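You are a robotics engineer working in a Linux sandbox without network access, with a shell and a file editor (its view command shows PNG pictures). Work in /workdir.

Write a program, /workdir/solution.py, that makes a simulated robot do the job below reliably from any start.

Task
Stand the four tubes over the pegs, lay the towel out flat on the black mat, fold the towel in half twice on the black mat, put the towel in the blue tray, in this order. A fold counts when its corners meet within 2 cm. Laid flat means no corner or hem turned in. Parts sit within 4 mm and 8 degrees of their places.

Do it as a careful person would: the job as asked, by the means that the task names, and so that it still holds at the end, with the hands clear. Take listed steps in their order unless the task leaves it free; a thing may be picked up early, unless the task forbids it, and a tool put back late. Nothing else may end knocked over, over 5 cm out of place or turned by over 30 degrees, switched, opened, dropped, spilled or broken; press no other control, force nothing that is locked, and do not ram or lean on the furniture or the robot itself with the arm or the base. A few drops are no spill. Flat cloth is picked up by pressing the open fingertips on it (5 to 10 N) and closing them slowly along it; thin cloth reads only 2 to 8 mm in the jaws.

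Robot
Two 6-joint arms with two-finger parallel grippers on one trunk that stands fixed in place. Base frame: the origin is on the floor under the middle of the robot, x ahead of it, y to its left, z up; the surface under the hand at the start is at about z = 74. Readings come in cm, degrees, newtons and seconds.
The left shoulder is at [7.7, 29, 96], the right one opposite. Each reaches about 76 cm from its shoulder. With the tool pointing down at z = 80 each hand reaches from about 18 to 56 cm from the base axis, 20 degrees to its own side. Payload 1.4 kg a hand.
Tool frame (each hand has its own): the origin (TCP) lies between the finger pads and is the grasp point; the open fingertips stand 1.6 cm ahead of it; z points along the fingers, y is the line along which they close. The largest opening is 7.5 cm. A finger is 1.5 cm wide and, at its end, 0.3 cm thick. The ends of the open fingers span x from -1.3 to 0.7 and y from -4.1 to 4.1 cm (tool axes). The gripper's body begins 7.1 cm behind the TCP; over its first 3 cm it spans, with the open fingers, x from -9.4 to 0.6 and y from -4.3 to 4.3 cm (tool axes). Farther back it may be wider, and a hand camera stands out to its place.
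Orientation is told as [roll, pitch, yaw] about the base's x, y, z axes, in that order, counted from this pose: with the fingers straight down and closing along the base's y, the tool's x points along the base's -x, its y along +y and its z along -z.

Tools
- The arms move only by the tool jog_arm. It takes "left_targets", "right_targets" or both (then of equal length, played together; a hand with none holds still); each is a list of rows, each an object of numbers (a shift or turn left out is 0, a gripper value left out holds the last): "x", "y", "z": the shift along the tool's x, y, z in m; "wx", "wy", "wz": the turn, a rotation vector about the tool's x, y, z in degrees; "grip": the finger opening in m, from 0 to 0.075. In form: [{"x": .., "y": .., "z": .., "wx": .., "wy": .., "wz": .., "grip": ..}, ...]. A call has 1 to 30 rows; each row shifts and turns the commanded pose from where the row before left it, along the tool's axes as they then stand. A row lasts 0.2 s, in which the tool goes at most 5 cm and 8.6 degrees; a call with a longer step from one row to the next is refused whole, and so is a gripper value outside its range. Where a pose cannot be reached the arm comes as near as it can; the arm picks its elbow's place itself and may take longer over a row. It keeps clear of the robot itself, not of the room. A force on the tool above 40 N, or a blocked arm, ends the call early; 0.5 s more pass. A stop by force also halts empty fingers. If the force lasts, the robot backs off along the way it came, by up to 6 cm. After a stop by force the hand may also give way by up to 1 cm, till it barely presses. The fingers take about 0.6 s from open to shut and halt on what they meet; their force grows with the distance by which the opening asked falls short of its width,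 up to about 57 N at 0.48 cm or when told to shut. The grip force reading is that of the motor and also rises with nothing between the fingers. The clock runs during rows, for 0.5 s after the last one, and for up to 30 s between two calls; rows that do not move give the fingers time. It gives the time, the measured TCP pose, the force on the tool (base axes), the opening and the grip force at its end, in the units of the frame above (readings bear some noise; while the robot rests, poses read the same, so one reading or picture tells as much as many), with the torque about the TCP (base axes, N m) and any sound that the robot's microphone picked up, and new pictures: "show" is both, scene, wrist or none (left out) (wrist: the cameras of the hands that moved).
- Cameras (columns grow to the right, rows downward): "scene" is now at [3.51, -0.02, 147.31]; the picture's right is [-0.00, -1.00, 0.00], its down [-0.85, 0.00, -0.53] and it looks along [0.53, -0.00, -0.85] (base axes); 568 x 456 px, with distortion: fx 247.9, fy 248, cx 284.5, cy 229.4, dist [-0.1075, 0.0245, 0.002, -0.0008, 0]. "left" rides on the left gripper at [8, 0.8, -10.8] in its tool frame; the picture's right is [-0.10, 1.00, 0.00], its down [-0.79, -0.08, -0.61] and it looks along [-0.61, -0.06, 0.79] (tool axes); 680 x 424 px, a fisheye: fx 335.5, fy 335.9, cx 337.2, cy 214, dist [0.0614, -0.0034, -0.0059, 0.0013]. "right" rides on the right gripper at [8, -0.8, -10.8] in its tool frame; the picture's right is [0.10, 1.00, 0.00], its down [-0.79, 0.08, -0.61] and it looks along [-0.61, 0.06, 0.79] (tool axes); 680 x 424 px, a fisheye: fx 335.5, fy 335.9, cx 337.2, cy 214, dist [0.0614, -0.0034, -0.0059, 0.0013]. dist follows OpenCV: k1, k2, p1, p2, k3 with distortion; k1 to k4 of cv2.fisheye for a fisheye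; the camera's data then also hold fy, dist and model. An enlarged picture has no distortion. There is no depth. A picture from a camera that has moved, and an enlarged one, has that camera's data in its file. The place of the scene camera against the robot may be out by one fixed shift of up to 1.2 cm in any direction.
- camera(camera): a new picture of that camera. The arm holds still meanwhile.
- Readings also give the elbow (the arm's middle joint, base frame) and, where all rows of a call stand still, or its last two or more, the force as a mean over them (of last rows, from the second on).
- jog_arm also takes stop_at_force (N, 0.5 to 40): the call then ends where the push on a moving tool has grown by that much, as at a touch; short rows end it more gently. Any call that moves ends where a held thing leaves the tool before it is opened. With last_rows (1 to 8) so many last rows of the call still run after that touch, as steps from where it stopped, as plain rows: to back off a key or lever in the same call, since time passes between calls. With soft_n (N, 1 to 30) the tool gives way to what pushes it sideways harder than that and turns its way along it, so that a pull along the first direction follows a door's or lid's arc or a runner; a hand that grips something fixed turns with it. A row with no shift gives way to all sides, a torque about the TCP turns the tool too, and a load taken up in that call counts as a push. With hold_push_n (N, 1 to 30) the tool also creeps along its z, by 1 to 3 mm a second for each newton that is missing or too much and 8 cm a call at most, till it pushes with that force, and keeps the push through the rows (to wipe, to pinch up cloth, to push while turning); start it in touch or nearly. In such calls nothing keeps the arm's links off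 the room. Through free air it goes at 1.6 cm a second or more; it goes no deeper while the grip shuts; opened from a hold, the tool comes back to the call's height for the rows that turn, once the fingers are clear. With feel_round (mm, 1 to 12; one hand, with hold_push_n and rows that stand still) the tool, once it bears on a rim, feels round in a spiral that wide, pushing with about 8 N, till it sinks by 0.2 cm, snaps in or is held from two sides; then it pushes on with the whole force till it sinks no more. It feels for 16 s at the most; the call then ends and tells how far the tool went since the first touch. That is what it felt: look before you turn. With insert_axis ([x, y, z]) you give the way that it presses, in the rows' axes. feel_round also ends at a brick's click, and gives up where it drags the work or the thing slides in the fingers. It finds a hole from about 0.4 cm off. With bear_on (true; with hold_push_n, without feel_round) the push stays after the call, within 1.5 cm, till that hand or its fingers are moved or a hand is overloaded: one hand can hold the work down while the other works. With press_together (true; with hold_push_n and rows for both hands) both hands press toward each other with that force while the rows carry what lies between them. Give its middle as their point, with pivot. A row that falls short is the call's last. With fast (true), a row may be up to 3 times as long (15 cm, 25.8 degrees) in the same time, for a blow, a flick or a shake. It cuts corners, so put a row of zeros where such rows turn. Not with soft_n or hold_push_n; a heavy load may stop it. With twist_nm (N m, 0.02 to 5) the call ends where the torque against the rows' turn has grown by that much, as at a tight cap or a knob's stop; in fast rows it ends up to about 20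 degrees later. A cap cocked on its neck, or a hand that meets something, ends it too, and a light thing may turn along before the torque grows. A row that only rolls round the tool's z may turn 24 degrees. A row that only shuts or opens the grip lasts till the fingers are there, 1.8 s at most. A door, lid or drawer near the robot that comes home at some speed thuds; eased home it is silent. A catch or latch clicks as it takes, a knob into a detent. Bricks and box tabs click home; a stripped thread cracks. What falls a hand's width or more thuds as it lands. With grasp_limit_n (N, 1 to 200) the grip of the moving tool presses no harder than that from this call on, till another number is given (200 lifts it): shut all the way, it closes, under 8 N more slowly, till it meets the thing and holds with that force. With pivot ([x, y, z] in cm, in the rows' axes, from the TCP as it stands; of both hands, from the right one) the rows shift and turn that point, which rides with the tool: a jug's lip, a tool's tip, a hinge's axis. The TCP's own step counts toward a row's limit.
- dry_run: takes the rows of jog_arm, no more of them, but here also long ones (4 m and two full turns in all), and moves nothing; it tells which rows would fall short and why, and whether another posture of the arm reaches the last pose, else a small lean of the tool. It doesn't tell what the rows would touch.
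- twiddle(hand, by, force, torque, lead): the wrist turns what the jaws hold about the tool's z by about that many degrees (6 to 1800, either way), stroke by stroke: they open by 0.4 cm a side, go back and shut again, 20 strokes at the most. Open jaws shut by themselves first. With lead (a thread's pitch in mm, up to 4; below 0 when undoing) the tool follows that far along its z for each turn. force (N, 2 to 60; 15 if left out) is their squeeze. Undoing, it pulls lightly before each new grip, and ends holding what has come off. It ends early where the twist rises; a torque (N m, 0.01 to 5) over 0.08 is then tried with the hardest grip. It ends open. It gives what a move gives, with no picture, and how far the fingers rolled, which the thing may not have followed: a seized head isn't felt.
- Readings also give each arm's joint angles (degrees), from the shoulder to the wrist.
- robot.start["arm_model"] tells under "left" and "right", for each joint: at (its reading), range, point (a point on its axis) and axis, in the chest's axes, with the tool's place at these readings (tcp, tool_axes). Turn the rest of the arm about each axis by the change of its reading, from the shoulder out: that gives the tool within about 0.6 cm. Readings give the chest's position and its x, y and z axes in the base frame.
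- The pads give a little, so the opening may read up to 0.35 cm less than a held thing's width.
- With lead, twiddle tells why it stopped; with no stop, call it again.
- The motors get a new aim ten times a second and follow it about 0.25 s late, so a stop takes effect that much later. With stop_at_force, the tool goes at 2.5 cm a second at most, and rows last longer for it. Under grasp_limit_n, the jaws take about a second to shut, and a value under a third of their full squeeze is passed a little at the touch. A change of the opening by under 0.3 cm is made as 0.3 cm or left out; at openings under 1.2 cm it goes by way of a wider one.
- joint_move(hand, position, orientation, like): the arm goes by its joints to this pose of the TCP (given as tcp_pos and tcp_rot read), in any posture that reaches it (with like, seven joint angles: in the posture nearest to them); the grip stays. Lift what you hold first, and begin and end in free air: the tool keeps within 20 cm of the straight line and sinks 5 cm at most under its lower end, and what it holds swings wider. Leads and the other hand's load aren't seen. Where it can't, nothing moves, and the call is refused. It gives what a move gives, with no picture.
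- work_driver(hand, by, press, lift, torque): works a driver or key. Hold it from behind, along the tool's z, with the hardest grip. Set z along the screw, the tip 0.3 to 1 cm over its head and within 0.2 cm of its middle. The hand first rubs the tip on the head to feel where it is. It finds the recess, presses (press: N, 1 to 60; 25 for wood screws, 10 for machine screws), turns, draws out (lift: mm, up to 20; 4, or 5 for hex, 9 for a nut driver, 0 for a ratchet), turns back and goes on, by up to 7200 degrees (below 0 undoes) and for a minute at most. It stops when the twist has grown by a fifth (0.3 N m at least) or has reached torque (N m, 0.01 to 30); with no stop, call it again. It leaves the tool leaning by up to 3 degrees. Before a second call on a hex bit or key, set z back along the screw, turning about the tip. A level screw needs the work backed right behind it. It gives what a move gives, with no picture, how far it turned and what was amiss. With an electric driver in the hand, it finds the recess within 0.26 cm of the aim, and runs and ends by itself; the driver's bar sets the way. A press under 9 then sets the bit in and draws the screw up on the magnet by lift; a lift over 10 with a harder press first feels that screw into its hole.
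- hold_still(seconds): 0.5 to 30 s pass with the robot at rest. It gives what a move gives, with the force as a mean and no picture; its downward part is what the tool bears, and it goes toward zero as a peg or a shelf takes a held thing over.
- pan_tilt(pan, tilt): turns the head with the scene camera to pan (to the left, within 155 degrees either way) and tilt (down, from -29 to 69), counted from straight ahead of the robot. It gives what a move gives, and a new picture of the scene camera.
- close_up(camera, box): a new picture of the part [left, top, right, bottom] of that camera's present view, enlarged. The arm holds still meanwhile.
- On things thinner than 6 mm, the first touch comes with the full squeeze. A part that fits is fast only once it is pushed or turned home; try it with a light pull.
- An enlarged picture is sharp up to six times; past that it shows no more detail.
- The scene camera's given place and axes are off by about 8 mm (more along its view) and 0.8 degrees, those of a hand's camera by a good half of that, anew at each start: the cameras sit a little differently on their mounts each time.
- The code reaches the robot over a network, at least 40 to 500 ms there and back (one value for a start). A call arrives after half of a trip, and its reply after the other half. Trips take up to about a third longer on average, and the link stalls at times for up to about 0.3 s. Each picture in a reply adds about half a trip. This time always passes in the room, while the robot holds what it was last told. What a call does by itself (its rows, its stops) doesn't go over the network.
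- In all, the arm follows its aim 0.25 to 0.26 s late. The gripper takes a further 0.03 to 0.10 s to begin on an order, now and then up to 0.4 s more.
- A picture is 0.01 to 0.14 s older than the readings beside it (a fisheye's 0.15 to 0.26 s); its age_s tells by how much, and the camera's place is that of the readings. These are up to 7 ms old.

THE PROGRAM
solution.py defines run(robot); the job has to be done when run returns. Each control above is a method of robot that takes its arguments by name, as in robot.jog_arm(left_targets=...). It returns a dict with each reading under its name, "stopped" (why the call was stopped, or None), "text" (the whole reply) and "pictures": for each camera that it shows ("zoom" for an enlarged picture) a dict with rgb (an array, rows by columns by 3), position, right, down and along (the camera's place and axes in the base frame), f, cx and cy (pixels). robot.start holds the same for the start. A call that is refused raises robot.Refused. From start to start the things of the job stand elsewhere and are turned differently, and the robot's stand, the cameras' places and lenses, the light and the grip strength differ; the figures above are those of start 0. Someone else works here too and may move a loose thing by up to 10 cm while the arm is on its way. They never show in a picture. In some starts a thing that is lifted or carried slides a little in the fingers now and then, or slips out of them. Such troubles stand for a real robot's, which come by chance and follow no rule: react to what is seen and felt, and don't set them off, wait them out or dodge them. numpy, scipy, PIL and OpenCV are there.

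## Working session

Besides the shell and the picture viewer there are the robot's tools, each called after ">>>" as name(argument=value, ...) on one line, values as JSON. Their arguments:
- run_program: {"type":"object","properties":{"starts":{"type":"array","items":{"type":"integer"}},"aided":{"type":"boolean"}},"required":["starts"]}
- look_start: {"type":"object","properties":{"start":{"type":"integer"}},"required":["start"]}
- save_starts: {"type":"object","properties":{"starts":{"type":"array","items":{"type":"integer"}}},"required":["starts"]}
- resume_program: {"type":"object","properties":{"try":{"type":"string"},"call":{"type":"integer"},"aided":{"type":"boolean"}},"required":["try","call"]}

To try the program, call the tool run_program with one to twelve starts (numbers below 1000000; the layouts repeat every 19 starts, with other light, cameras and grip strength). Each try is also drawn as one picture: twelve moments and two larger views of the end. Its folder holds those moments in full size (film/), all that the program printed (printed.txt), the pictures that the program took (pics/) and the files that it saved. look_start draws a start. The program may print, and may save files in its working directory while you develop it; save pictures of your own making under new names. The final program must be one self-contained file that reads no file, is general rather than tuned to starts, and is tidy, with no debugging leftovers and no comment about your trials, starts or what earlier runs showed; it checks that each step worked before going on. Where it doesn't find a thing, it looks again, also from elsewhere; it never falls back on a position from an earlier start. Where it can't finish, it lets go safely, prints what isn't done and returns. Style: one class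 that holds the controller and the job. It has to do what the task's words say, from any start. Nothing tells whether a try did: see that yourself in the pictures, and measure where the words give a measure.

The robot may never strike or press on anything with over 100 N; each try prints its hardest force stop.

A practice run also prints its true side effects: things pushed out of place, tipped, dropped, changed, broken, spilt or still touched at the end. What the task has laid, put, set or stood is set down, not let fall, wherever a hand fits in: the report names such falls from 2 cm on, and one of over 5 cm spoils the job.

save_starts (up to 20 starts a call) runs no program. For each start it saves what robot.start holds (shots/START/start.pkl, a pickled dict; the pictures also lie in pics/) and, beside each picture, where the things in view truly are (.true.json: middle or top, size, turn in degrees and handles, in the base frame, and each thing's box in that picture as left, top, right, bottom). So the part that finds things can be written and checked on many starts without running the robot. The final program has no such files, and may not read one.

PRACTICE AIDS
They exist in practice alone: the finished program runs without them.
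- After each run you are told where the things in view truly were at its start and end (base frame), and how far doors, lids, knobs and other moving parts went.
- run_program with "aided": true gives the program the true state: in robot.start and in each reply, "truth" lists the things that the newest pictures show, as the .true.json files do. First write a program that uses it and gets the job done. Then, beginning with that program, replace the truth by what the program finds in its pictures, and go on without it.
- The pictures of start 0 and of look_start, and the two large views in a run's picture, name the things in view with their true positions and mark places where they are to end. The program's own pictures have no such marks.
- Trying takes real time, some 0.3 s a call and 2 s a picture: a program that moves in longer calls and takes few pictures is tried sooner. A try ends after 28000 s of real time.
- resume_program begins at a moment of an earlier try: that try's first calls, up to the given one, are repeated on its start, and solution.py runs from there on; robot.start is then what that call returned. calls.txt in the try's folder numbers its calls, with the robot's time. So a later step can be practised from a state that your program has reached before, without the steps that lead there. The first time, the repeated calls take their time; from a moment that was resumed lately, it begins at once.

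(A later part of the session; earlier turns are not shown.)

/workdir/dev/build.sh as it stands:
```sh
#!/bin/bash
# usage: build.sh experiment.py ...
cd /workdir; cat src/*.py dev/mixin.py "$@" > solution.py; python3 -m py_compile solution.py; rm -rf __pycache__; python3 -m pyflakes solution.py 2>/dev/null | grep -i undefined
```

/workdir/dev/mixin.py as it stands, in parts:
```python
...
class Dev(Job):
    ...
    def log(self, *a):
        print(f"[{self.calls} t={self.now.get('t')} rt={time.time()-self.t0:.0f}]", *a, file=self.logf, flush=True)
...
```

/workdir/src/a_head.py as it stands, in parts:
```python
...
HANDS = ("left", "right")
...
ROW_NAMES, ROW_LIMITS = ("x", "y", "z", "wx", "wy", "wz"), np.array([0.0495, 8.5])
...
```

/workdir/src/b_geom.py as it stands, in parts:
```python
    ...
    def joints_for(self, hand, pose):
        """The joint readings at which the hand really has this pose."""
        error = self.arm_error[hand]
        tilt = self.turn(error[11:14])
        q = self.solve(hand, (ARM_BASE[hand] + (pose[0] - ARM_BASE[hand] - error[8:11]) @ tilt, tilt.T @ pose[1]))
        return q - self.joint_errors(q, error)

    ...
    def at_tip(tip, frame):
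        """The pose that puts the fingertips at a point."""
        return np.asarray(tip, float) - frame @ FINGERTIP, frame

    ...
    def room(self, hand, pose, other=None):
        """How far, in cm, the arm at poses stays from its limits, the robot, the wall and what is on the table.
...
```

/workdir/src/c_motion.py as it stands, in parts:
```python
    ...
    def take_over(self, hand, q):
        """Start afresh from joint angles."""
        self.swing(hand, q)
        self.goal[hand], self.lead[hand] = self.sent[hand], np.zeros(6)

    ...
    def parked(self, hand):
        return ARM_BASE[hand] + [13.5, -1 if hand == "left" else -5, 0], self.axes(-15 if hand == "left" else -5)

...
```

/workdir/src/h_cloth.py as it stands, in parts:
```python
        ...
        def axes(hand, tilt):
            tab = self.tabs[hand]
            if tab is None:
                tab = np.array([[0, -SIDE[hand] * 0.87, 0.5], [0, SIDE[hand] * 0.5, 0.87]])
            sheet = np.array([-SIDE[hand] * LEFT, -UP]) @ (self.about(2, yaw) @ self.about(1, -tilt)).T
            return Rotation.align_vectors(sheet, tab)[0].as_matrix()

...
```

```bash
cd /workdir && cat src/b_geom.py
```

```text
    # ------------------------------------------------------------------ geometry

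    @staticmethod
    def turn(vector):
        """Rotation matrix of a rotation vector."""
        return cv2.Rodrigues(np.radians(np.asarray(vector, float)))[0]

    @staticmethod
    def turn_between(a, b):
        """Rotation vector, in the axes a, that leads from the axes a to the axes b."""
        return Rotation.from_matrix(np.swapaxes(a, -1, -2) @ b).as_rotvec(degrees=True)

    @staticmethod
    def angle_between(a, b):
        return np.degrees(np.arccos(np.clip(((a * b).sum((-2, -1)) - 1) / 2, -1, 1)))

    @staticmethod
    def about(axis, angle):
        """Rotation matrices for angles about the x, y or z axis (0, 1 or 2)."""
        c, s = np.cos(np.radians(angle)), np.sin(np.radians(angle))
        i, j = (axis + 1) % 3, (axis + 2) % 3
        m = np.zeros(np.shape(angle) + (3, 3))
        m[..., axis, axis], m[..., i, i], m[..., j, j], m[..., j, i], m[..., i, j] = 1, c, c, s, -s
        return m

    @staticmethod
    def length(v):
        return np.linalg.norm(v, axis=-1)

    def unit(self, v):
        return np.asarray(v, float) / (self.length(v)[..., None] + 1e-12)

    @staticmethod
    def heading(v):
        return np.degrees(np.arctan2(v[..., 1], v[..., 0]))

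    def level(self, heading):
        """Level unit vector with this heading."""
        return self.about(2, heading)[..., 0]

    @staticmethod
    def every(*ranges):
        """All combinations of the values, as one flat array for each range."""
        return [values.ravel() for values in np.meshgrid(*ranges, indexing="ij")]

    def axes(self, heading=0.0, lean=0.0, side=0.0):
        """Tool axes: the fingers lean from straight down toward the heading, then to its left."""
        return self.about(2, heading) @ self.about(1, np.negative(lean)) @ self.about(0, side) @ FINGERS_DOWN

    def chain(self, hand, q):
        """Nominal pose at the joint angles q, and each joint's point and axis."""
        p, frame, points, spins = ARM_BASE[hand] + 0 * q[..., :3], np.eye(3), [], []
        for joint, (offset, axis, sign, zero) in enumerate(LINKS):
            p = p + frame @ offset
            frame = frame @ self.about(axis, sign * (q[..., joint] - zero))
            points.append(p)
            spins.append(sign * frame[..., axis])
        frame = frame @ FINGERS_DOWN
        return (p + frame @ HAND, frame), np.stack(points, -2), np.stack(spins, -2)

    def solve(self, hand, pose):
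        """Nominal joint angles for a pose; out of reach the elbow comes out under its limit."""
        p, frame = pose
        wrist = p - frame @ HAND - ARM_BASE[hand]
        yaw = self.heading(wrist)
        frame = self.about(2, -yaw) @ frame
        side, pitch = np.arcsin(np.clip(frame[..., 1, 2], -1, 1)), np.arctan2(frame[..., 0, 2], -frame[..., 2, 2])
        roll = np.arctan2(frame[..., 1, 0], frame[..., 1, 1])
        r = self.length(wrist[..., :2]) - SHOULDER - WRIST * np.sin(pitch)
        h = wrist[..., 2] + WRIST * np.cos(pitch)
        fore = np.hypot(*FOREARM)
        c = (r * r + h * h - UPPER_ARM ** 2 - fore ** 2) / (2 * UPPER_ARM * fore)
        crook = np.arctan2(FOREARM[1], FOREARM[0])
        straightest = np.cos(np.radians(JOINT_LOW[2]) - crook)
        bend = np.arccos(np.clip(c, -1, straightest))
        shoulder = np.arctan2(r, h) - np.arctan2(fore * np.sin(bend), UPPER_ARM + fore * np.cos(bend))
        shoulder, elbow, pitch, side, roll = np.degrees([shoulder, bend + crook, pitch, side, roll])
        beyond = 40 * np.maximum(c - straightest, 0)
        return np.stack([yaw, shoulder, elbow - beyond, 180 - pitch - shoulder - elbow, side, roll], -1)

    @staticmethod
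    def joint_errors(q, error):
        """True less read joint angles: fixed offsets, and the bending under the arm's weight."""
        upper, fore = np.sin(np.radians(q[..., 1:2])), np.sin(np.radians(q[..., 1:2] + q[..., 2:3] - 14))
        return error[:6] + error[6] * (upper + fore) * np.eye(6)[1] + error[7] * fore * np.eye(6)[2]

    def true_pose(self, hand, q, error=None):
        """Where the hand really is when its joints read q."""
        error = self.arm_error[hand] if error is None else error
        p, frame = self.chain(hand, q + self.joint_errors(q, error))[0]
        tilt = self.turn(error[11:14])
        return ARM_BASE[hand] + error[8:11] + (p - ARM_BASE[hand]) @ tilt.T, tilt @ frame

    def joints_for(self, hand, pose):
        """The joint readings at which the hand really has this pose."""
        error = self.arm_error[hand]
        tilt = self.turn(error[11:14])
        q = self.solve(hand, (ARM_BASE[hand] + (pose[0] - ARM_BASE[hand] - error[8:11]) @ tilt, tilt.T @ pose[1]))
        return q - self.joint_errors(q, error)

    def joints(self, hand):
        q = np.delete(np.array(self.now[hand + "_joint angles"], float), 2) - [0, 0, 0, 0, 90, 0]
        return q * ([-1, 1, 1, 1, 1, -1] if hand == "left" else [1, 1, 1, 1, -1, 1])

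    def pose(self, hand):
        return self.true_pose(hand, self.joints(hand))

    def aim(self, hand):
        """The pose that the hand was last sent to."""
        return self.true_pose(hand, self.goal[hand])

    @staticmethod
    def at_tip(tip, frame):
        """The pose that puts the fingertips at a point."""
        return np.asarray(tip, float) - frame @ FINGERTIP, frame

    def tip(self, hand):
        p, frame = self.pose(hand)
        return p + frame @ FINGERTIP

    def bearing(self, hand, point):
        return self.heading(point - ARM_BASE[hand])

    # ------------------------------------------------------------- room to move

    @staticmethod
    def carried(pose, points):
        """Where points that are given in the tool's axes lie at a pose."""
        return pose[0][..., None, :] + points @ np.swapaxes(pose[1], -1, -2)

    def balls(self, hand, q):
        """The middles of the balls (BALL_SIZES) that hold the hand, the forearm and the upper arm."""
        pose, points, _ = self.chain(hand, q)
        shoulder, elbow, wrist = np.moveaxis(points[..., 1:4, :], -2, 0)
        return np.concatenate([self.carried(pose, HAND_BALLS), np.linspace(wrist, elbow, 4, axis=-2),
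                               np.linspace(elbow, shoulder, 7, axis=-2)], -2)

    def gap(self, balls, others, sizes=BALL_SIZES, other_sizes=BALL_SIZES):
        between = self.length(balls[..., :, None, :] - others[..., None, :, :])
        return (between - sizes[:, None] - other_sizes).min((-2, -1))

    def room(self, hand, pose, other=None):
        """How far, in cm, the arm at poses stays from its limits, the robot, the wall and what is on the table.

        other is the pose of the other hand, where that one matters.
        """
        q = self.joints_for(hand, pose)
        balls, skin = self.balls(hand, q), self.carried(pose, HAND_SKIN)
        plate = np.hypot(np.maximum(balls[..., :4, 0] - PLATE_EDGE[0], 0), balls[..., :4, 2] - PLATE_EDGE[1])
        rooms = [np.minimum(q - JOINT_LOW, JOINT_HIGH - q).min(-1) / 3,
                 (plate - PLATE_EDGE[2] - BALL_SIZES[:4]).min(-1),
                 self.gap(balls[..., :4, :], balls[..., 8:, :], BALL_SIZES[:4], BALL_SIZES[8:]),
                 (self.wall - balls[..., 1] - BALL_SIZES).min(-1),
                 skin[..., 2].min(-1) - TABLE_Z]
        skin = np.concatenate([skin, self.carried(pose, FINGER_SKIN)], -2)
        for x, y, radius, top in self.obstacles:
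            apart = np.maximum(self.length(skin[..., :2] - [x, y]) - radius, skin[..., 2] - top).min(-1)
            rooms.append(np.where(self.length(pose[0][..., :2] - [x, y]) < 1.5, np.inf, apart))  # between the fingers
        if other is not None:
            rooms.append(self.gap(balls, self.balls(OTHER[hand], self.joints_for(OTHER[hand], other))))
        return np.min(rooms, axis=0)

    def best(self, hand, tips, frames, cost, other=None):
        """The number of the cheapest of the axes with room at all its fingertip points, and that room."""
        room = np.min([self.room(hand, self.at_tip(tip, frames), other) for tip in tips], axis=0)
        number = np.argmin(cost + 40 * np.maximum(ROOM - room, 0))
        return number, room[number]

    def easy(self, hand, tip, frame, before, other=None):
        """The fingertips at a point, with axes that have room and are near to the given ones and to those before."""
        frames = frame @ self.nudges
        cost = self.angle_between(frame, frames) + 0.5 * self.angle_between(before, frames)
        return self.at_tip(tip, frames[self.best(hand, [tip], frames, cost, other)[0]])
```

```bash
cd /workdir && sed -n 40,84p runs/130_start131/log.txt | grep -v "REC\|SAVED\|corners" | cut -c1-230; sed -n 268,282p runs/130_start131/calls.txt | tr '\n' ';'; echo; sed -n 86,90p runs/130_start123/log.txt | cut -c1-900;  sed -n 405,417p runs/130_start123/calls.txt | tr '\n' ';'
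```

```text
[237 t=413.5 rt=1080] shot v/0237_scene_z see [[59.2, -17.2, 74.4], [58.7, 15.8, 74.4], [33.6, 17.2, 75.4], [33.7, -15.6, 75.6]] 0.99 [33.   25.16 32.8  25.58]
[252 t=435.9 rt=1133] PINCH False room 2.5 at [57.87 13.63 74.3 ] left tip [56.26 14.61 77.09] err [-0.02  0.48 -0.09] z [-0.03 -0.47 -0.88] x [-0.04 -0.88  0.47] F [ 1.9 -0.6 -2.9] w 0.0 g 45.1
[252 t=435.9 rt=1133] PINCH False room -0.6 at [ 58.09 -14.19  74.3 ] right tip [ 56.42 -13.98  75.63] err [-0.23 -0.04 -0.35] z [-0.02  0.52 -0.85] x [0.06 0.85 0.52] F [ 0.1 -0.7 -4.5] w 0.23 g 21.3
[253 t=437.8 rt=1138] ODD jog_arm {'right hand out of reach, approached as far as the arm can': "row 1 (row 1: the arm can't take that pose from this posture; short by 0.0 cm and 3.0 degrees)"}
[257 t=449.5 rt=1165] MISS fold1
[258 t=449.5 rt=1166] shot v/0258_scene_z see [[59.1, -17.0, 74.4], [58.7, 15.8, 74.4], [33.6, 17.2, 75.4], [33.9, -15.7, 75.6]] 0.98 [32.8  25.16 32.9  25.26]
[278 t=474.7 rt=1220] shot v/0278_scene_z see [[59.1, -17.0, 74.4], [58.7, 15.8, 74.4], [33.6, 17.2, 75.4], [33.9, -15.8, 75.5]] 0.98 [32.8  25.16 33.   25.25]
[280 t=480.8 rt=1226] ODD jog_arm {'stopped': 'stopped in row 3 (left hand): the force on the tool passed its limit at 40 N (the readings are from after the stop); the commanded pose is now the measured one', 'stopped in row 3 (le
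[282 t=482.6 rt=1229] BLOCKED stopped in row 3 (left hand): the force on the tool passed its limit at 40 N (the readings are from after the stop); the commanded pose is now the measured one
[289 t=496.2 rt=1247] shot v/0289_scene_z see [[59.1, -17.0, 74.4], [58.7, 15.8, 74.4], [33.6, 17.2, 75.4], [33.9, -15.8, 75.5]] 0.98 [32.8  25.16 33.   25.25]
[304 t=516.3 rt=1275] PINCH False room 2.6 at [57.87 14.63 74.3 ] left tip [57.18 15.53 77.56] err [0.28 0.35 0.41] z [-0.02 -0.47 -0.88] x [-0.04 -0.88  0.47] F [-7.6 -1.3 -1. ] w 0.0 g 42.3
[304 t=516.3 rt=1275] PINCH False room -0.7 at [ 58.31 -15.05  74.3 ] right tip [ 55.94 -14.49  77.14] err [-0.8   0.06 -0.85] z [-0.02  0.76 -0.65] x [-0.05 -0.65 -0.76] F [13.4 -0.3 -3. ] w 0.0 g 45.7
[308 t=529.2 rt=1296] MISS fold1
[309 t=529.2 rt=1297] shot v/0309_scene_z see [[59.3, -17.0, 74.4], [58.7, 15.8, 74.4], [33.6, 17.2, 75.4], [33.9, -15.8, 75.5]] 0.99 [32.8  25.16 33.   25.45]
[330 t=554.9 rt=1343] shot v/0330_scene_z see [[59.3, -17.0, 74.4], [58.7, 15.8, 74.4], [33.6, 17.2, 75.4], [33.9, -15.8, 75.6]] 0.99 [32.8  25.16 33.   25.46]
[345 t=575.1 rt=1373] PINCH False room 2.5 at [57.91 13.75 74.3 ] left tip [57.67 14.41 77.89] err [0.44 0.37 0.72] z [-0.02 -0.47 -0.88] x [-0.03 -0.88  0.47] F [-13.5  -0.8   0.3] w 0.0 g 44.9
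[345 t=575.1 rt=1373] PINCH False room -0.6 at [ 58.3  -14.08  74.3 ] right tip [ 56.69 -13.57  78.07] err [-0.57  0.17 -0.82] z [-0.01  0.76 -0.65] x [-0.05 -0.65 -0.76] F [ 2.6 -0.6 -4.6] w 0.0 g 39.5
[349 t=588.2 rt=1388] MISS fold1
[350 t=588.2 rt=1389] shot v/0350_scene_z see [[59.5, -16.9, 74.4], [58.7, 15.8, 74.4], [33.6, 17.2, 75.4], [33.9, -15.8, 75.6]] 0.99 [32.71 25.16 33.   25.65]
[352 t=594.1 rt=1393] ODD jog_arm {'stopped': 'stopped in row 3 (left hand): the force on the tool passed its limit at 40 N (the readings are from after the stop); the commanded pose is now the measured one', 'stopped in row 3 (le
[354 t=595.8 rt=1395] BLOCKED stopped in row 3 (left hand): the force on the tool passed its limit at 40 N (the readings are from after the stop); the commanded pose is now the measured one
[361 t=609.5 rt=1407] shot v/0361_scene_z see [[59.5, -16.9, 74.4], [58.7, 15.8, 74.4], [33.6, 17.2, 75.4], [33.9, -15.8, 75.6]] 0.99 [32.71 25.16 33.   25.65]
[376 t=629.2 rt=1424] PINCH False room 2.6 at [57.9  14.81 74.3 ] left tip [56.59 15.83 77.14] err [-0.1   0.37 -0.07] z [-0.03 -0.47 -0.88] x [-0.02 -0.88  0.47] F [ 0.3 -1.4 -2. ] w 0.0 g 45.2
[376 t=629.2 rt=1424] PINCH False room -0.8 at [ 58.38 -15.    74.3 ] right tip [ 58.89 -14.01  78.61] err [1.32 0.35 1.44] z [ 0.04  0.77 -0.64] x [ 0.03 -0.64 -0.77] F [-4.7  0.3  0. ] w 0.0 g 45.4
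[380 t=642.0 rt=1442] MISS fold1
268 462.4 s jog_arm;269 464.1 s jog_arm;270 465.4 s jog_arm;271 466.6 s jog_arm;272 467.4 s jog_arm;273 468.2 s jog_arm;274 469.5 s jog_arm;275 470.5 s jog_arm;276 472.1 s jog_arm;277 474.7 s jog_arm;278 474.9 s close_up;279 479.4 s jog_arm;280 480.8 s jog_arm;281 481.8 s joint_move;282 482.6 s joint_move;
[409 t=863.6 rt=2039] ODD jog_arm {'stopped': 'stopped in row 7 (right hand): the held thing left the tool; the commanded pose is now the measured one', 'stopped in row 7 (right hand)': 'the held thing left the tool; the commanded pose is now the measured one'}
[413 t=868.2 rt=2049] PINCH False room 4.4 at [56.76 14.25 74.3 ] left tip [55.82 14.12 76.4 ] err [-0.26  0.09 -0.46] z [ 0.09 -0.48 -0.87] x [-0.23  0.84 -0.49] F [12.8 -1.6 -2.6] w 0.0 g 38.9
[413 t=868.2 rt=2049] PINCH False room 1.7 at [ 56.67 -12.6   74.3 ] right tip [ 55.42 -11.8   75.98] err [-0.18 -0.06 -0.72] z [ 0.17  0.29 -0.94] x [-0.56 -0.76 -0.33] F [16.8  4.  -1.8] w 0.16 g 47.7
[415 t=872.5 rt=2058] ODD jog_arm {'stopped': 'stopped in row 8 (left hand): the force on the tool passed its limit at 40 N (the readings are from after the stop); the commanded pose is now the measured one', 'stopped in row 8 (left hand)': 'the force on the tool passed its limit at 40 N (the readings are from after the stop); the commanded pose is now the measured one'}
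[417 t=874.4 rt=2062] BLOCKED stopped in row 8 (left hand): the force on the tool passed its limit at 40 N (the readings are from after the stop); the commanded pose is now the measured one
405 857.0 s jog_arm;406 858.1 s jog_arm;407 859.6 s jog_arm;408 861.0 s jog_arm;409 863.6 s jog_arm;410 864.5 s joint_move;411 865.5 s joint_move;412 866.8 s jog_arm;413 868.2 s jog_arm;414 869.8 s jog_arm;415 872.5 s jog_arm;416 873.4 s joint_move;417 874.4 s joint_move;
```

```bash
cd /workdir && grep -l "meet the robot" runs/*start62/log.txt; for f in $(grep -l "meet the robot" runs/*start62/log.txt); do grep -n -B6 -A6 "meet the robot" $f | cut -c1-420 | grep -v corners | head -40; done; echo; cat runs/*/log.txt | grep -o "out of reach[^}]*" | grep -o "(row [0-9]*: [^;]*" | sed 's/(row [0-9]*: //' | sort | uniq -c
```

```text
runs/036_start62/log.txt
runs/109_start62/log.txt
30-[126 t=191.8 rt=331] STYLE (1.2, 1.2, 3.5, 1) [np.int64(-45), np.int64(-45)] [True, True]
31-[134 t=204.1 rt=357] PINCH True room 8.2 at [50.83  3.99 74.3 ] left tip [49.94  4.04 75.4 ] err [-0.31  0.19 -0.74] z [ 0.01 -0.16 -0.99] x [-0.13  0.98 -0.16] F [13.5 -6.8 -3.5] w 0.22 g 55.3
32-[134 t=204.1 rt=357] PINCH True room 2.0 at [25.23 -7.51 74.3 ] right tip [26.15 -7.03 76.27] err [ 0.08 -0.09  0.01] z [ 0.01 -0.   -1.  ] x [-0.46  0.89 -0.01] F [-0.8  0.1 -5.1] w 0.24 g 54.9
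33-[135 t=207.4 rt=373] ODD jog_arm {'stopped': 'stopped in row 12 (left hand): the force on the tool passed its limit at 40 N (the readings are from after the stop); the commanded pose is now the measured one', 'stopped in row 12 (left hand)': 'the force on the tool passed its limit at 40 N (the readings are from after the stop); the commanded pose is now the measured one'}
34-[137 t=209.3 rt=380] BLOCKED stopped in row 12 (left hand): the force on the tool passed its limit at 40 N (the readings are from after the stop); the commanded pose is now the measured one [0.22, 0.24]
35-[139 t=211.5 rt=384] ODD jog_arm {'left hand out of reach, approached as far as the arm can': 'row 2 (row 2: joint 3 at its end (1 is at the shoulder); short by 1.8 cm and 1.0 degrees)'}
36:[141 t=215.6 rt=389] ODD jog_arm {'stopped': 'stopped in row 9 (left hand): the arm was blocked; the commanded pose is now the measured one', 'right hand out of reach, approached as far as the arm can': "row 8 (row 8: the arm would meet the robot's body; short by 1.6 cm and 2.0 degrees)", 'stopped in row 9 (left hand)': 'the arm was blocked; the commanded pose is now the measured one'}
37-[142 t=216.8 rt=390] CRASH Traceback (most recent call last):
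38-  File "solution.py", line 929, in main
39-    w=j.hang(); j.lay(w-0.3,TOWEL[1] if w>27 or len(holds)==1 else TOWEL[0]); j.save(f'laid{it}')
40-  File "solution.py", line 762, in hang
41-    self.carry({hand: [self.tip(hand) + 14 * UP, way[0]] for hand, way in self.abreast([top], width).items()}, (0, 20))
42-    ~~~~~~~~~~^^^^^^^^^^^^^^^^^^^^^^^^^^^^^^^^^^^^^^^^^^^^^^^^^^^^^^^^^^^^^^^^^^^^^^^^^^^^^^^^^^^^^^^^^^^^^^^^^^^^^^^^^
118-[542 t=1115.5 rt=1956] PINCH True room 3.3 at [29.13 14.86 74.43] left tip [29.58 14.69 75.82] err [ 0.35 -0.16  0.26] z [-0.16 -0.08 -0.98] x [-0.99  0.05  0.16] F [-0.6 -1.  -4. ] w 0.35 g 12.4
119-[554 t=1142.9 rt=2006] shot v/0554_scene_z fold2 [[25.5, -18.6, 74.4], [28.2, -15.9, 75.0], [26.6, -16.5, 74.4], [27.6, -13.5, 76.2]] 0.29 [3.87 1.81 3.64 5.8 ]
121-[554 t=1142.9 rt=2006] REC {"tag": "fold2", "round": 1, "P": {"short": 2.9, "low1": 0.5, "extra": 0.8, "deep": 2.6, "out": 0.9, "dip": 7, "force": 6}, "pic": "v/0554_scene_z", "L": [[26.6, -16.5, 74.4], [28.2, -15.9, 75.0], [25.5, -18.6, 74.4], [27.6, -13.5, 76.2]], "T": [26.6, -15.9, 74.3], "area": 244.6}
122-[554 t=1142.9 rt=2006] SAVED fold21
123-[562 t=1160.7 rt=2036] PINCH True room 3.7 at [32.17 -1.55 74.47] left tip [32.31 -1.32 76.58] err [ 0.01  0.21 -0.12] z [-0.01 -0.11 -0.99] x [-1.    0.    0.01] F [-0.7 -0.3 -4. ] w 0.27 g 20.2
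124:[566 t=1171.0 rt=2067] ODD jog_arm {'left hand out of reach, approached as far as the arm can': "row 14 (row 14: the arm would meet the robot's body; short by 0.7 cm and 3.0 degrees)"}
125-[567 t=1172.6 rt=2073] ODD joint_move {'stopped': 'stopped (left hand): the force on the tool passed its limit at 40 N (the readings are from after the stop); the commanded pose is now the measured one', 'stopped (left hand)': 'the force on the tool passed its limit at 40 N (the readings are from after the stop); the commanded pose is now the measured one'}
126-[568 t=1173.5 rt=2076] BLOCKED a pose was out of reach
127:[573 t=1180.1 rt=2097] ODD jog_arm {'left hand out of reach, approached as far as the arm can': "row 1 (row 1: the arm would meet the robot's body; short by 2.6 cm and 3.0 degrees)"}

      1 joint 3 at its end (1 is at the shoulder)
      5 joint 4 at its end (1 is at the shoulder)
      3 joint 5 at its end (1 is at the shoulder)
     11 the arm can't take that pose from this posture
      2 the arm is stretched
     30 the arm would meet the other arm
     34 the arm would meet the robot's body
```

```bash
cd /workdir && cat src/f_tubes.py; sed -n 1,69p src/d_cam.py; sed -n 180,219p src/d_cam.py; grep -n "swing\|take_over" src/*.py
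```

```text
    # ---------------------------------------------------------- handling the tubes

    def tube_grip(self, hand, tube, peg):
        """How to hold a tube so that there is room both where it stands and at its peg.

        Gives a cost, how high the tube is gripped, and the tool's axes at both places.
        """
        height, lean, heading = np.meshgrid((3.8, 4.5, 5.2), range(-30, 61, 5), range(-120, 121, 10), indexing="ij")
        frames, costs = self.axes(heading, lean), []
        for foot in (tube, peg):
            bearing, low = self.bearing(hand, foot), foot + height[..., None] * UP
            room = np.minimum(self.room(hand, (low, frames)), self.room(hand, (low + 6 * UP + 0.5 * self.level(bearing), frames)))
            costs.append(0.1 * np.abs(heading - bearing) + 0.15 * np.abs(lean - 25) + 3 * height + 20 * np.maximum(ROOM - room, 0))
        total = costs[0].min(-1) + costs[1].min(-1)
        best = np.unravel_index(total.argmin(), total.shape)
        return total[best], height[best][0], *(frames[best][cost[best].argmin()] for cost in costs)

    def wrist_look(self, hand, foot, height):
        """An enlarged picture, from the hand, of what stands that high on a point."""
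        return self.close_look(self.look(hand), foot + np.stack(self.every((-2.5, 2.5), (-2.5, 2.5), (-0.5, height)), -1))

    def holds_tube(self, hand):
        return abs(self.now[hand + "_width"] - 2 * TUBE[0, 1]) < 0.5

    def held_tube(self, hand):
        """Foot and axis of the tube in the hand."""
        p, frame = self.pose(hand)
        return p + frame @ self.tube[0], frame @ self.tube[1]

    def note_tube(self, hand, foot, axis):
        p, frame = self.pose(hand)
        self.tube = (foot - p) @ frame, axis @ frame

    def review_tube(self, hand, view):
        """See how the tube sits in the fingers now: it may have slid or swung."""
        (p, frame), (foot, axis), fits = self.pose(hand), self.tube, []
        for slid, swung in ((0, 0), (1.2, 0), (2.4, 0), (-1.2, 0), (0, 13), (0, 26), (0, -13), (0, -26)):
            axes = frame @ self.about(1, swung)
            fit = self.fit_tube(view, p + axes @ (foot - slid * axis), axes @ axis, (0.3, 0.3, 1, 2, 2))
            if fit is not None:
                fits.append((fit[2] - 0.04 * bool(slid) - 0.08 * bool(swung), *fit[:2]))
        if fits:
            self.note_tube(hand, *max(fits, key=lambda fit: fit[0])[1:])

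    def upright(self, foot, frame):
        """The pose, near the given axes, that stands the held tube on a point."""
        frame = Rotation.align_vectors([UP], [frame @ self.tube[1]])[0].as_matrix() @ frame
        return foot - frame @ self.tube[0], frame

    def take_tube(self, hand, foot, height, frame):
        """Look at a tube from the hand and grip it; True if it is then held."""
        self.sweep({hand: (foot + 15 * UP, frame)}, grip=5)
        self.move(hand, (foot + 11 * UP, frame))
        fit = self.fit_tube(self.wrist_look(hand, foot, 7), foot, doubt=(0.5, 0.5, 0.5, 0.01, 0.01))
        if fit is None or fit[2] < 0.2:
            return False
        for above, step in ((9, 2), (height, 1.2)):
            self.move(hand, (fit[0] + above * UP, frame), step=step)
            self.settle(hand)
        self.grip({hand: 0})
        self.note_tube(hand, fit[0], UP)
        self.tube[0][1] = 0
        return self.holds_tube(hand)

    def carry_tube(self, hand, foot, frame):
        """Lift the held tube over all that stands on the table and bring it above a point."""
        top = max(obstacle[3] for obstacle in self.obstacles) + 3.5
        self.move(hand, self.upright(np.r_[self.held_tube(hand)[0][:2], top], self.aim(hand)[1]), step=2)
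        self.sweep({hand: self.upright(np.r_[foot[:2], top], frame)})
        self.call("hold_still", seconds=0.5)
        if not self.holds_tube(hand):
            raise Blocked("the tube slipped out of the fingers")
        self.review_tube(hand, self.wrist_look(hand, self.held_tube(hand)[0] - 2 * UP, 9))

    def seat_tube(self, hand, peg, frame):
        """Line the held tube up with a peg and lower it; True if the peg is then well inside it."""
        lean = np.degrees(np.arcsin(-frame[2, 0]))
        in_sight = np.interp(lean, (40, 58), (6, 4.8)) * UP + np.interp(lean, (-25, 20), (4, 0)) * np.cross(frame[:, 1], UP)
        circling = 0.4 * self.level(np.arange(16) * 45) + np.linspace(2.8, 1.3, 16)[:, None] * UP
        for _ in range(3):
            self.move(hand, self.upright(peg + in_sight, frame), step=1.2)
            self.settle(hand, within=0.3)
            view = self.wrist_look(hand, peg, 14)
            peg = self.fit_peg(view, peg, (1, 1, 0.4, 0.01, 0.01), 2)
            if peg is None:
                return False
            self.review_tube(hand, view)
            aim = peg - PEG_BIAS * self.unit(peg - view["place"][0])
            self.move(hand, self.upright(aim + 4.5 * UP, frame), step=0.6)
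            self.settle(hand, within=0.15)
            self.move(hand, *(self.upright(aim + shift, frame) for shift in (2.8 * UP, *circling, UP, -0.5 * UP)), step=0.6)
            self.review_tube(hand, self.wrist_look(hand, peg, 9))
            off = self.held_tube(hand)[0] - peg
            if off[2] < 2.2 and self.length(off[:2]) < 1.2:
                return True
            self.move(hand, self.upright(peg + 5 * UP, frame), step=1.2)
        return False

    def leave_tube(self, hand):
        """Open the fingers and take them up off the tube."""
        p, frame = self.aim(hand)
        self.grip({hand: 4.2})
        self.move(hand, (p + 7 * UP, frame), step=1.5)
        self.tube = None

    def move_tube(self, hand, tube, peg, height, taking, setting):
        """Stand a tube over a peg, or, failing that, back where it was."""
        try:
            if self.take_tube(hand, tube, height, taking):
                self.carry_tube(hand, peg, setting)
                if self.seat_tube(hand, peg, setting):
                    self.leave_tube(hand)
        except Blocked as trouble:
            print("with a tube:", trouble)
        if self.holds_tube(hand):
            self.carry_tube(hand, tube, taking)
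            self.move(hand, self.upright(tube + 2 * UP, taking), step=2)
            self.move(hand, self.upright(tube - 0.5 * UP, taking), step=0.7)
        if self.tube is not None:
            self.leave_tube(hand)

    def draw_drainer(self, hand, peg, tubes):
        """Draw the drainer a little toward the arm by its nearest peg, but not into a tube."""
        _, height, frame, _ = self.tube_grip(hand, peg - 2 * UP, peg - 2 * UP)
        p = peg + (height - 2) * UP
        way = np.clip(self.length(peg - tubes).min() - 6.5, 0, 3.5) * self.level(self.bearing(hand, peg))
        self.sweep({hand: (p + 9 * UP, frame)}, grip=4.2)
        self.move(hand, (p + 4 * UP, frame), (p, frame), step=1.2)
        self.grip({hand: 0})
        self.move(hand, (p - way, frame), step=0.5)
        self.leave_tube(hand)

    def stand_tubes(self, hand="right"):
        """Put tubes on the pegs, the farthest peg first, till all four are seen to be covered."""
        self.squeeze([hand], 40)
        drawn = False
        for _ in range(12):
            self.park(hand)
            bench = self.see_tubes()
            if bench["covered"] < 4 and not (bench["pegs"] and bench["tubes"]):
                p, frame = self.parked(hand)
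                self.sweep({hand: (p - 12 * LEFT, frame)})
                self.call("hold_still", seconds=0.5)
                bench = self.see_tubes()
            if bench["covered"] == 4:
                self.squeeze([hand], 200)
                return
            if not (bench["pegs"] and bench["tubes"]):
                continue
            pegs = sorted(bench["pegs"], key=lambda peg: self.length(peg - ARM_BASE[hand]))
            elbow = self.joints_for(hand, (pegs[-1] + 9 * UP, self.axes(self.bearing(hand, pegs[-1]), 55)))[2]
            if elbow < JOINT_LOW[2] + 6 and not drawn:
                self.draw_drainer(hand, pegs[0], bench["tubes"])
                drawn = True
                continue
            grips = [(*self.tube_grip(hand, tube, pegs[-1]), tube) for tube in bench["tubes"]]
            _, *grip, tube = min(grips, key=lambda grip: grip[0] - 0.05 * grip[-1][0])
            self.move_tube(hand, tube, pegs[-1], *grip)
        raise Unfinished("not all of the tubes stand over pegs")

    # ------------------------------------------------------------------- cameras

    def look(self, camera, box=None):
        """A new picture, whole or of a box, with the camera's calibrated place."""
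        if box is None:
            picture = self.call("camera", camera=camera)["pictures"][camera]
        else:
            picture = self.call("close_up", camera=camera, box=[int(v) for v in box])["pictures"]["zoom"]
        told = (np.array(picture["position"]), np.column_stack([picture[k] for k in ("right", "down", "along")]))
        view = dict(picture, camera=camera, told=told, joints=None if camera == "scene" else self.joints(camera))
        view["place"] = self.camera_place(view, self.scene_error if camera == "scene" else self.arm_error[camera])
        if camera not in self.gains:
            self.gains[camera] = GREY / self.own_grey(view)
        gains = self.gains[camera]
        view["rgb"] = np.minimum(picture["rgb"] * gains, 255 * gains.min()).astype(np.float32)  # glare stays white
        return view

    def own_grey(self, view):
        """The colour that dark grey has in a whole picture: the robot's plate, or for a hand's camera the mat."""
        a, b, _, d = PLATE_TOP if view["camera"] == "scene" else self.mat_corners()
        u, v = self.every(*[np.linspace(0.15, 0.85, 30)] * 2)
        pixels = self.project(view, a + np.outer(u, b - a) + np.outer(v, d - a)).astype(int)
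        columns, rows = pixels[((pixels >= 0) & (pixels < view["rgb"].shape[1::-1])).all(1)].T
        colours = cv2.blur(view["rgb"].astype(np.float32), (5, 5))[rows, columns] + 1
        return np.median(colours / colours[:, 1:2], axis=0) * np.median(colours[:, 1])

    def camera_place(self, view, error):
        p, frame = view["told"]
        if view["camera"] != "scene":
            read, read_frame = self.chain(view["camera"], view["joints"])[0]
            true, true_frame = self.true_pose(view["camera"], view["joints"], error)
            shift = true_frame @ read_frame.T
            p, frame = true + shift @ (p - read), shift @ frame
        return p + frame @ error[-6:-3], frame @ self.turn(error[-3:])

    @staticmethod
    def project(view, points):
        """Pixels of points."""
        local = (np.asarray(points, float) - view["place"][0]) @ view["place"][1]
        x, y, z = np.moveaxis(local, -1, 0)
        k, model = view.get("dist"), view.get("model")
        if model == "fisheye":
            r = np.hypot(x, y) + 1e-9
            angle = np.arctan2(r, z)
            scale = angle * np.polyval([*k[::-1], 1], angle ** 2) / r
            x, y = x * scale, y * scale
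        else:
            x, y = x / np.maximum(z, 1e-3), y / np.maximum(z, 1e-3)
        if model == "radial":
            r2 = x * x + y * y
            scale = np.polyval([k[4], k[1], k[0], 1], r2)
            x, y = (x * scale + 2 * k[2] * x * y + k[3] * (r2 + 2 * x * x),
                    y * scale + k[2] * (r2 + 2 * y * y) + 2 * k[3] * x * y)
        return np.stack([view["cx"] + view["f"] * x, view["cy"] + view.get("fy", view["f"]) * y], -1)

    def rays(self, view, pixels):
        """Directions of pixels, in the camera's own axes."""
        flat = np.asarray(pixels, float).reshape(-1, 1, 2)
        matrix = np.array([[view["f"], 0, view["cx"]], [0, view.get("fy", view["f"]), view["cy"]], [0, 0, 1.0]])
        undo = cv2.fisheye.undistortPoints if view.get("model") == "fisheye" else cv2.undistortPoints
        xy = undo(flat, matrix, np.array(view.get("dist", np.zeros(5)), float)).reshape(np.shape(pixels))
        return self.unit(np.concatenate([xy, np.ones_like(xy[..., :1])], -1))

    def at_height(self, view, pixels, z):
        """The points at the height z that pixels show."""
        p, frame = view["place"]
        d = self.rays(view, pixels) @ frame.T
        return p + d * ((z - p[2]) / np.minimum(d[..., 2], -1e-3))[..., None]

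                normals = self.unit(np.cross(corners - facing * UP * (MAT_Z - TABLE_Z) - p, sides)) @ frame
                noise = 0.0005 if view["camera"] == "scene" else 0.004
                out += [rays @ normals[edge] / noise for edge, rays in edges]
            out = np.concatenate(out)
            return np.r_[out / (1 + (out / 3) ** 2) ** 0.25, x[:-5] / doubt, (mat - self.mat) / 5]

        start = np.r_[self.arm_error["left"], self.arm_error["right"], self.scene_error, self.mat]
        errors, self.mat = split(least_squares(misses, start, method="lm", ftol=1e-4).x)
        self.scene_error = errors.pop("scene")
        self.arm_error = errors

    def calibrate(self):
        """Show the mat to every camera from several postures and fit the robot's errors to it."""
        for hand in HANDS:
            self.take_over(hand, self.joints_for(hand, self.parked(hand)))
        for pan in (0, 10, -10):
            self.call("pan_tilt", pan=pan, tilt=58)
            self.call("hold_still", seconds=0.5)
            self.overview = self.look("scene")
            self.mat = self.find_mat(self.overview)
            if self.mat is not None:
                break
        else:
            raise Unfinished("the mat was not found")
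        self.sight_mat(self.close_look(self.overview, self.mat_corners(grow=3)))
        for hand, side in zip(HANDS, (1, -1)):
            for dx, dy, z, heading, lean, tip in CALIBRATION:
                p = np.array([max(self.mat[0] + dx, 24), self.mat[1] + side * dy, TABLE_Z + z])
                pose = p, self.axes(-side * heading, lean, -side * tip)
                if self.room(hand, pose) > 0.7:
                    with contextlib.suppress(Blocked):
                        self.sweep({hand: pose}, grip=7.5)
                        self.call("hold_still", seconds=0.5)
                        self.sight_mat(self.look(hand))
            self.park(hand)
        self.adjust()
        self.overview["place"] = self.camera_place(self.overview, self.scene_error)
        green = np.argwhere(self.table_top(self.overview)[0])[:, ::-1]
        self.wall = np.percentile(self.at_height(self.overview, green, TABLE_Z)[:, 1], 99.8)

src/c_motion.py:8:    def swing(self, hand, q):
src/c_motion.py:19:    def take_over(self, hand, q):
src/c_motion.py:21:        self.swing(hand, q)
src/c_motion.py:44:            if reply["stopped"] or not all(self.swing(hand, self.sent[hand]) for hand in short):
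src/c_motion.py:46:                    self.take_over(hand, self.joints(hand))
src/d_cam.py:194:            self.take_over(hand, self.joints_for(hand, self.parked(hand)))
```

```bash
cd /workdir && cp -r src src_bak_0900 && cat > dev/e47.py <<'E'
import re
def main(j):
    for h in HANDS: j.take_over(h, j.joints_for(h, j.parked(h)))
    first=True
    for y in (0,20,30,38,45):
        for z in (75.5,80):
            for head,lean in ((0,0),(0,-15),(0,15),(45,0),(90,0),(-45,0),(-90,0)):
                xs=np.linspace(36,18,28); fr=j.axes(head,lean)
                poses=[j.at_tip([x,y,z],fr) for x in xs]
                path=np.array([j.sent['left'],j.joints_for('left',j.at_tip([36,y,90],fr))]+[j.joints_for('left',p) for p in poses])
                rows=[dict(zip(ROW_NAMES,r)) for r in j.rows('left',path).tolist()]
                try: r=j.robot.dry_run(left_targets=rows)
                except j.robot.Refused as e: j.log(y,z,head,lean,'refused',str(e)[:100]); continue
                if first: j.log(r['text'][:1200]); first=False
                m=re.search(r'row (\d+): ([^;]*)',r['text'])
                if not m: j.log(y,z,head,lean,'all ok'); continue
                k=max(int(m[1])-2,0)
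                j.log('B',y,z,head,lean,'x',round(xs[k],1),'room',round(float(j.room('left',poses[k])),1),m[2][:40])
E
dev/build.sh dev/e47.py
```

```text
(no output)
```

>>> run_program(starts=[1])

```text
start 1: the program ran to its end; ended at 28 s after 72 calls; force stops 0; side effects: none; picture: runs/131_start1/film.png
truly, at the start (base frame, cm): peg drainer middle [68.2, -32.3, 76.5], turned -11.0 degrees; rinsed tube middle [46.2, -39.5, 77.3], turned 118.0 degrees; rinsed tube middle [52.4, -36.0, 77.3], turned 145.0 degrees; rinsed tube middle [30.0, -38.7, 77.3], turned -11.0 degrees; rinsed tube middle [38.3, -31.7, 77.3], turned 26.0 degrees; towel middle [61.9, 27.5, 75.9], its own corners [[57.2, 32.6, 77.2], [57.3, 18.4, 74.5], [70.6, 19.3, 74.5], [68.7, 36.3, 74.8]], 31% lying open; black mat top [43.0, -6.5, 74.3], turned -90.0 degrees; tray top [34.4, 28.4, 74.4], turned -92.0 degrees; blue tray middle [34.4, 28.4, 75.1], turned -92.0 degrees; low tub middle [62.4, 27.4, 76.0], turned -85.0 degrees
truly, at the end (base frame, cm): peg drainer middle [68.2, -32.3, 76.5], turned -11.0 degrees; rinsed tube middle [46.2, -39.5, 77.3], turned 118.0 degrees; rinsed tube middle [52.4, -36.0, 77.3], turned 145.0 degrees; rinsed tube middle [30.0, -38.7, 77.3], turned -11.0 degrees; rinsed tube middle [38.3, -31.7, 77.3], turned 26.0 degrees; towel middle [61.9, 27.5, 75.9], its own corners [[57.2, 32.6, 77.2], [57.3, 18.4, 74.5], [70.6, 19.3, 74.5], [68.7, 36.3, 74.8]], 31% lying open; black mat top [43.0, -6.5, 74.3], turned -90.0 degrees; tray top [34.4, 28.4, 74.4], turned -92.0 degrees; blue tray middle [34.4, 28.4, 75.1], turned -92.0 degrees
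```

```bash
cd /workdir && cut -d']' -f2- runs/131_start1/log.txt | cut -c1-400 | sed "s/the arm would meet the robot's body/BODY/" | paste - - | head -60
```

```text
 every row is in reach	 0 75.5 0 0 all ok
 B 0 75.5 0 -15 x 36.0 room 5.1 joint 4 at its end (1 is at the shoulder	 B 0 75.5 0 15 x 28.7 room -2.2 BODY
 B 0 75.5 45 0 x 20.7 room -1.3 BODY	 B 0 75.5 90 0 x 36.0 room -4.2 joint 6 at its end (1 is at the shoulder
 B 0 75.5 -45 0 x 20.7 room -1.3 BODY	 B 0 75.5 -90 0 x 22.0 room -2.4 BODY
 0 80 0 0 all ok	 B 0 80 0 -15 x 36.0 room 2.8 joint 4 at its end (1 is at the shoulder
 B 0 80 0 15 x 18.0 room -3.4 BODY	 B 0 80 45 0 x 20.0 room -1.1 BODY
 B 0 80 90 0 x 36.0 room -4.2 joint 6 at its end (1 is at the shoulder	 B 0 80 -45 0 x 20.0 room -1.1 BODY
 B 0 80 -90 0 x 21.3 room -0.2 BODY	 B 20 75.5 0 0 x 18.0 room -2.1 BODY
 20 75.5 0 -15 all ok	 B 20 75.5 0 15 x 28.7 room -2.2 BODY
 B 20 75.5 45 0 x 20.7 room -1.3 BODY	 B 20 75.5 90 0 x 22.0 room -2.4 BODY
 B 20 75.5 -45 0 x 20.7 room -1.3 BODY	 B 20 75.5 -90 0 x 22.0 room -2.4 BODY
 20 80 0 0 all ok	 20 80 0 -15 all ok
 B 20 80 0 15 x 18.0 room -3.4 BODY	 B 20 80 45 0 x 20.0 room -1.1 BODY
 B 20 80 90 0 x 21.3 room -0.2 BODY	 B 20 80 -45 0 x 20.0 room -1.1 BODY
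 B 20 80 -90 0 x 21.3 room -0.2 BODY	 B 30 75.5 0 0 x 20.0 room -1.4 BODY
 30 75.5 0 -15 all ok	 B 30 75.5 0 15 x 28.7 room -2.2 BODY
 B 30 75.5 45 0 x 20.7 room -1.3 BODY	 B 30 75.5 90 0 x 22.0 room -2.4 BODY
 B 30 75.5 -45 0 x 20.7 room -1.3 BODY	 B 30 75.5 -90 0 x 22.0 room -2.4 BODY
 B 30 80 0 0 x 22.0 room 0.5 BODY	 B 30 80 0 -15 x 18.0 room -2.6 BODY
 B 30 80 0 15 x 23.3 room 0.6 BODY	 B 30 80 45 0 x 20.0 room -1.1 BODY
 B 30 80 90 0 x 21.3 room -0.2 BODY	 B 30 80 -45 0 x 20.0 room -1.1 BODY
 B 30 80 -90 0 x 21.3 room -0.2 BODY	 B 38 75.5 0 0 x 18.0 room -2.1 BODY
 38 75.5 0 -15 all ok	 B 38 75.5 0 15 x 28.7 room -2.2 BODY
 B 38 75.5 45 0 x 20.7 room -1.3 BODY	 B 38 75.5 90 0 x 22.0 room -2.4 BODY
 B 38 75.5 -45 0 x 20.7 room -1.3 BODY	 B 38 75.5 -90 0 x 22.0 room -2.4 BODY
 38 80 0 0 all ok	 38 80 0 -15 all ok
 B 38 80 0 15 x 18.0 room -3.4 BODY	 B 38 80 45 0 x 20.0 room -1.1 BODY
 B 38 80 90 0 x 21.3 room -0.2 BODY	 B 38 80 -45 0 x 20.0 room -1.1 BODY
 B 38 80 -90 0 x 21.3 room -0.2 BODY	 45 75.5 0 0 all ok
 45 75.5 0 -15 all ok	 B 45 75.5 0 15 x 18.7 room -3.9 BODY
 45 75.5 45 0 all ok	 45 75.5 90 0 all ok
 B 45 75.5 -45 0 x 20.7 room -1.3 BODY	 B 45 75.5 -90 0 x 24.7 room -0.5 joint 6 at its end (1 is at the shoulder
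 45 80 0 0 all ok	 45 80 0 -15 all ok
 B 45 80 0 15 x 18.0 room -3.4 BODY	 45 80 45 0 all ok
 45 80 90 0 all ok	 B 45 80 -45 0 x 20.0 room -1.1 BODY
 B 45 80 -90 0 x 24.7 room -0.5 joint 6 at its end (1 is at the shoulder	
```

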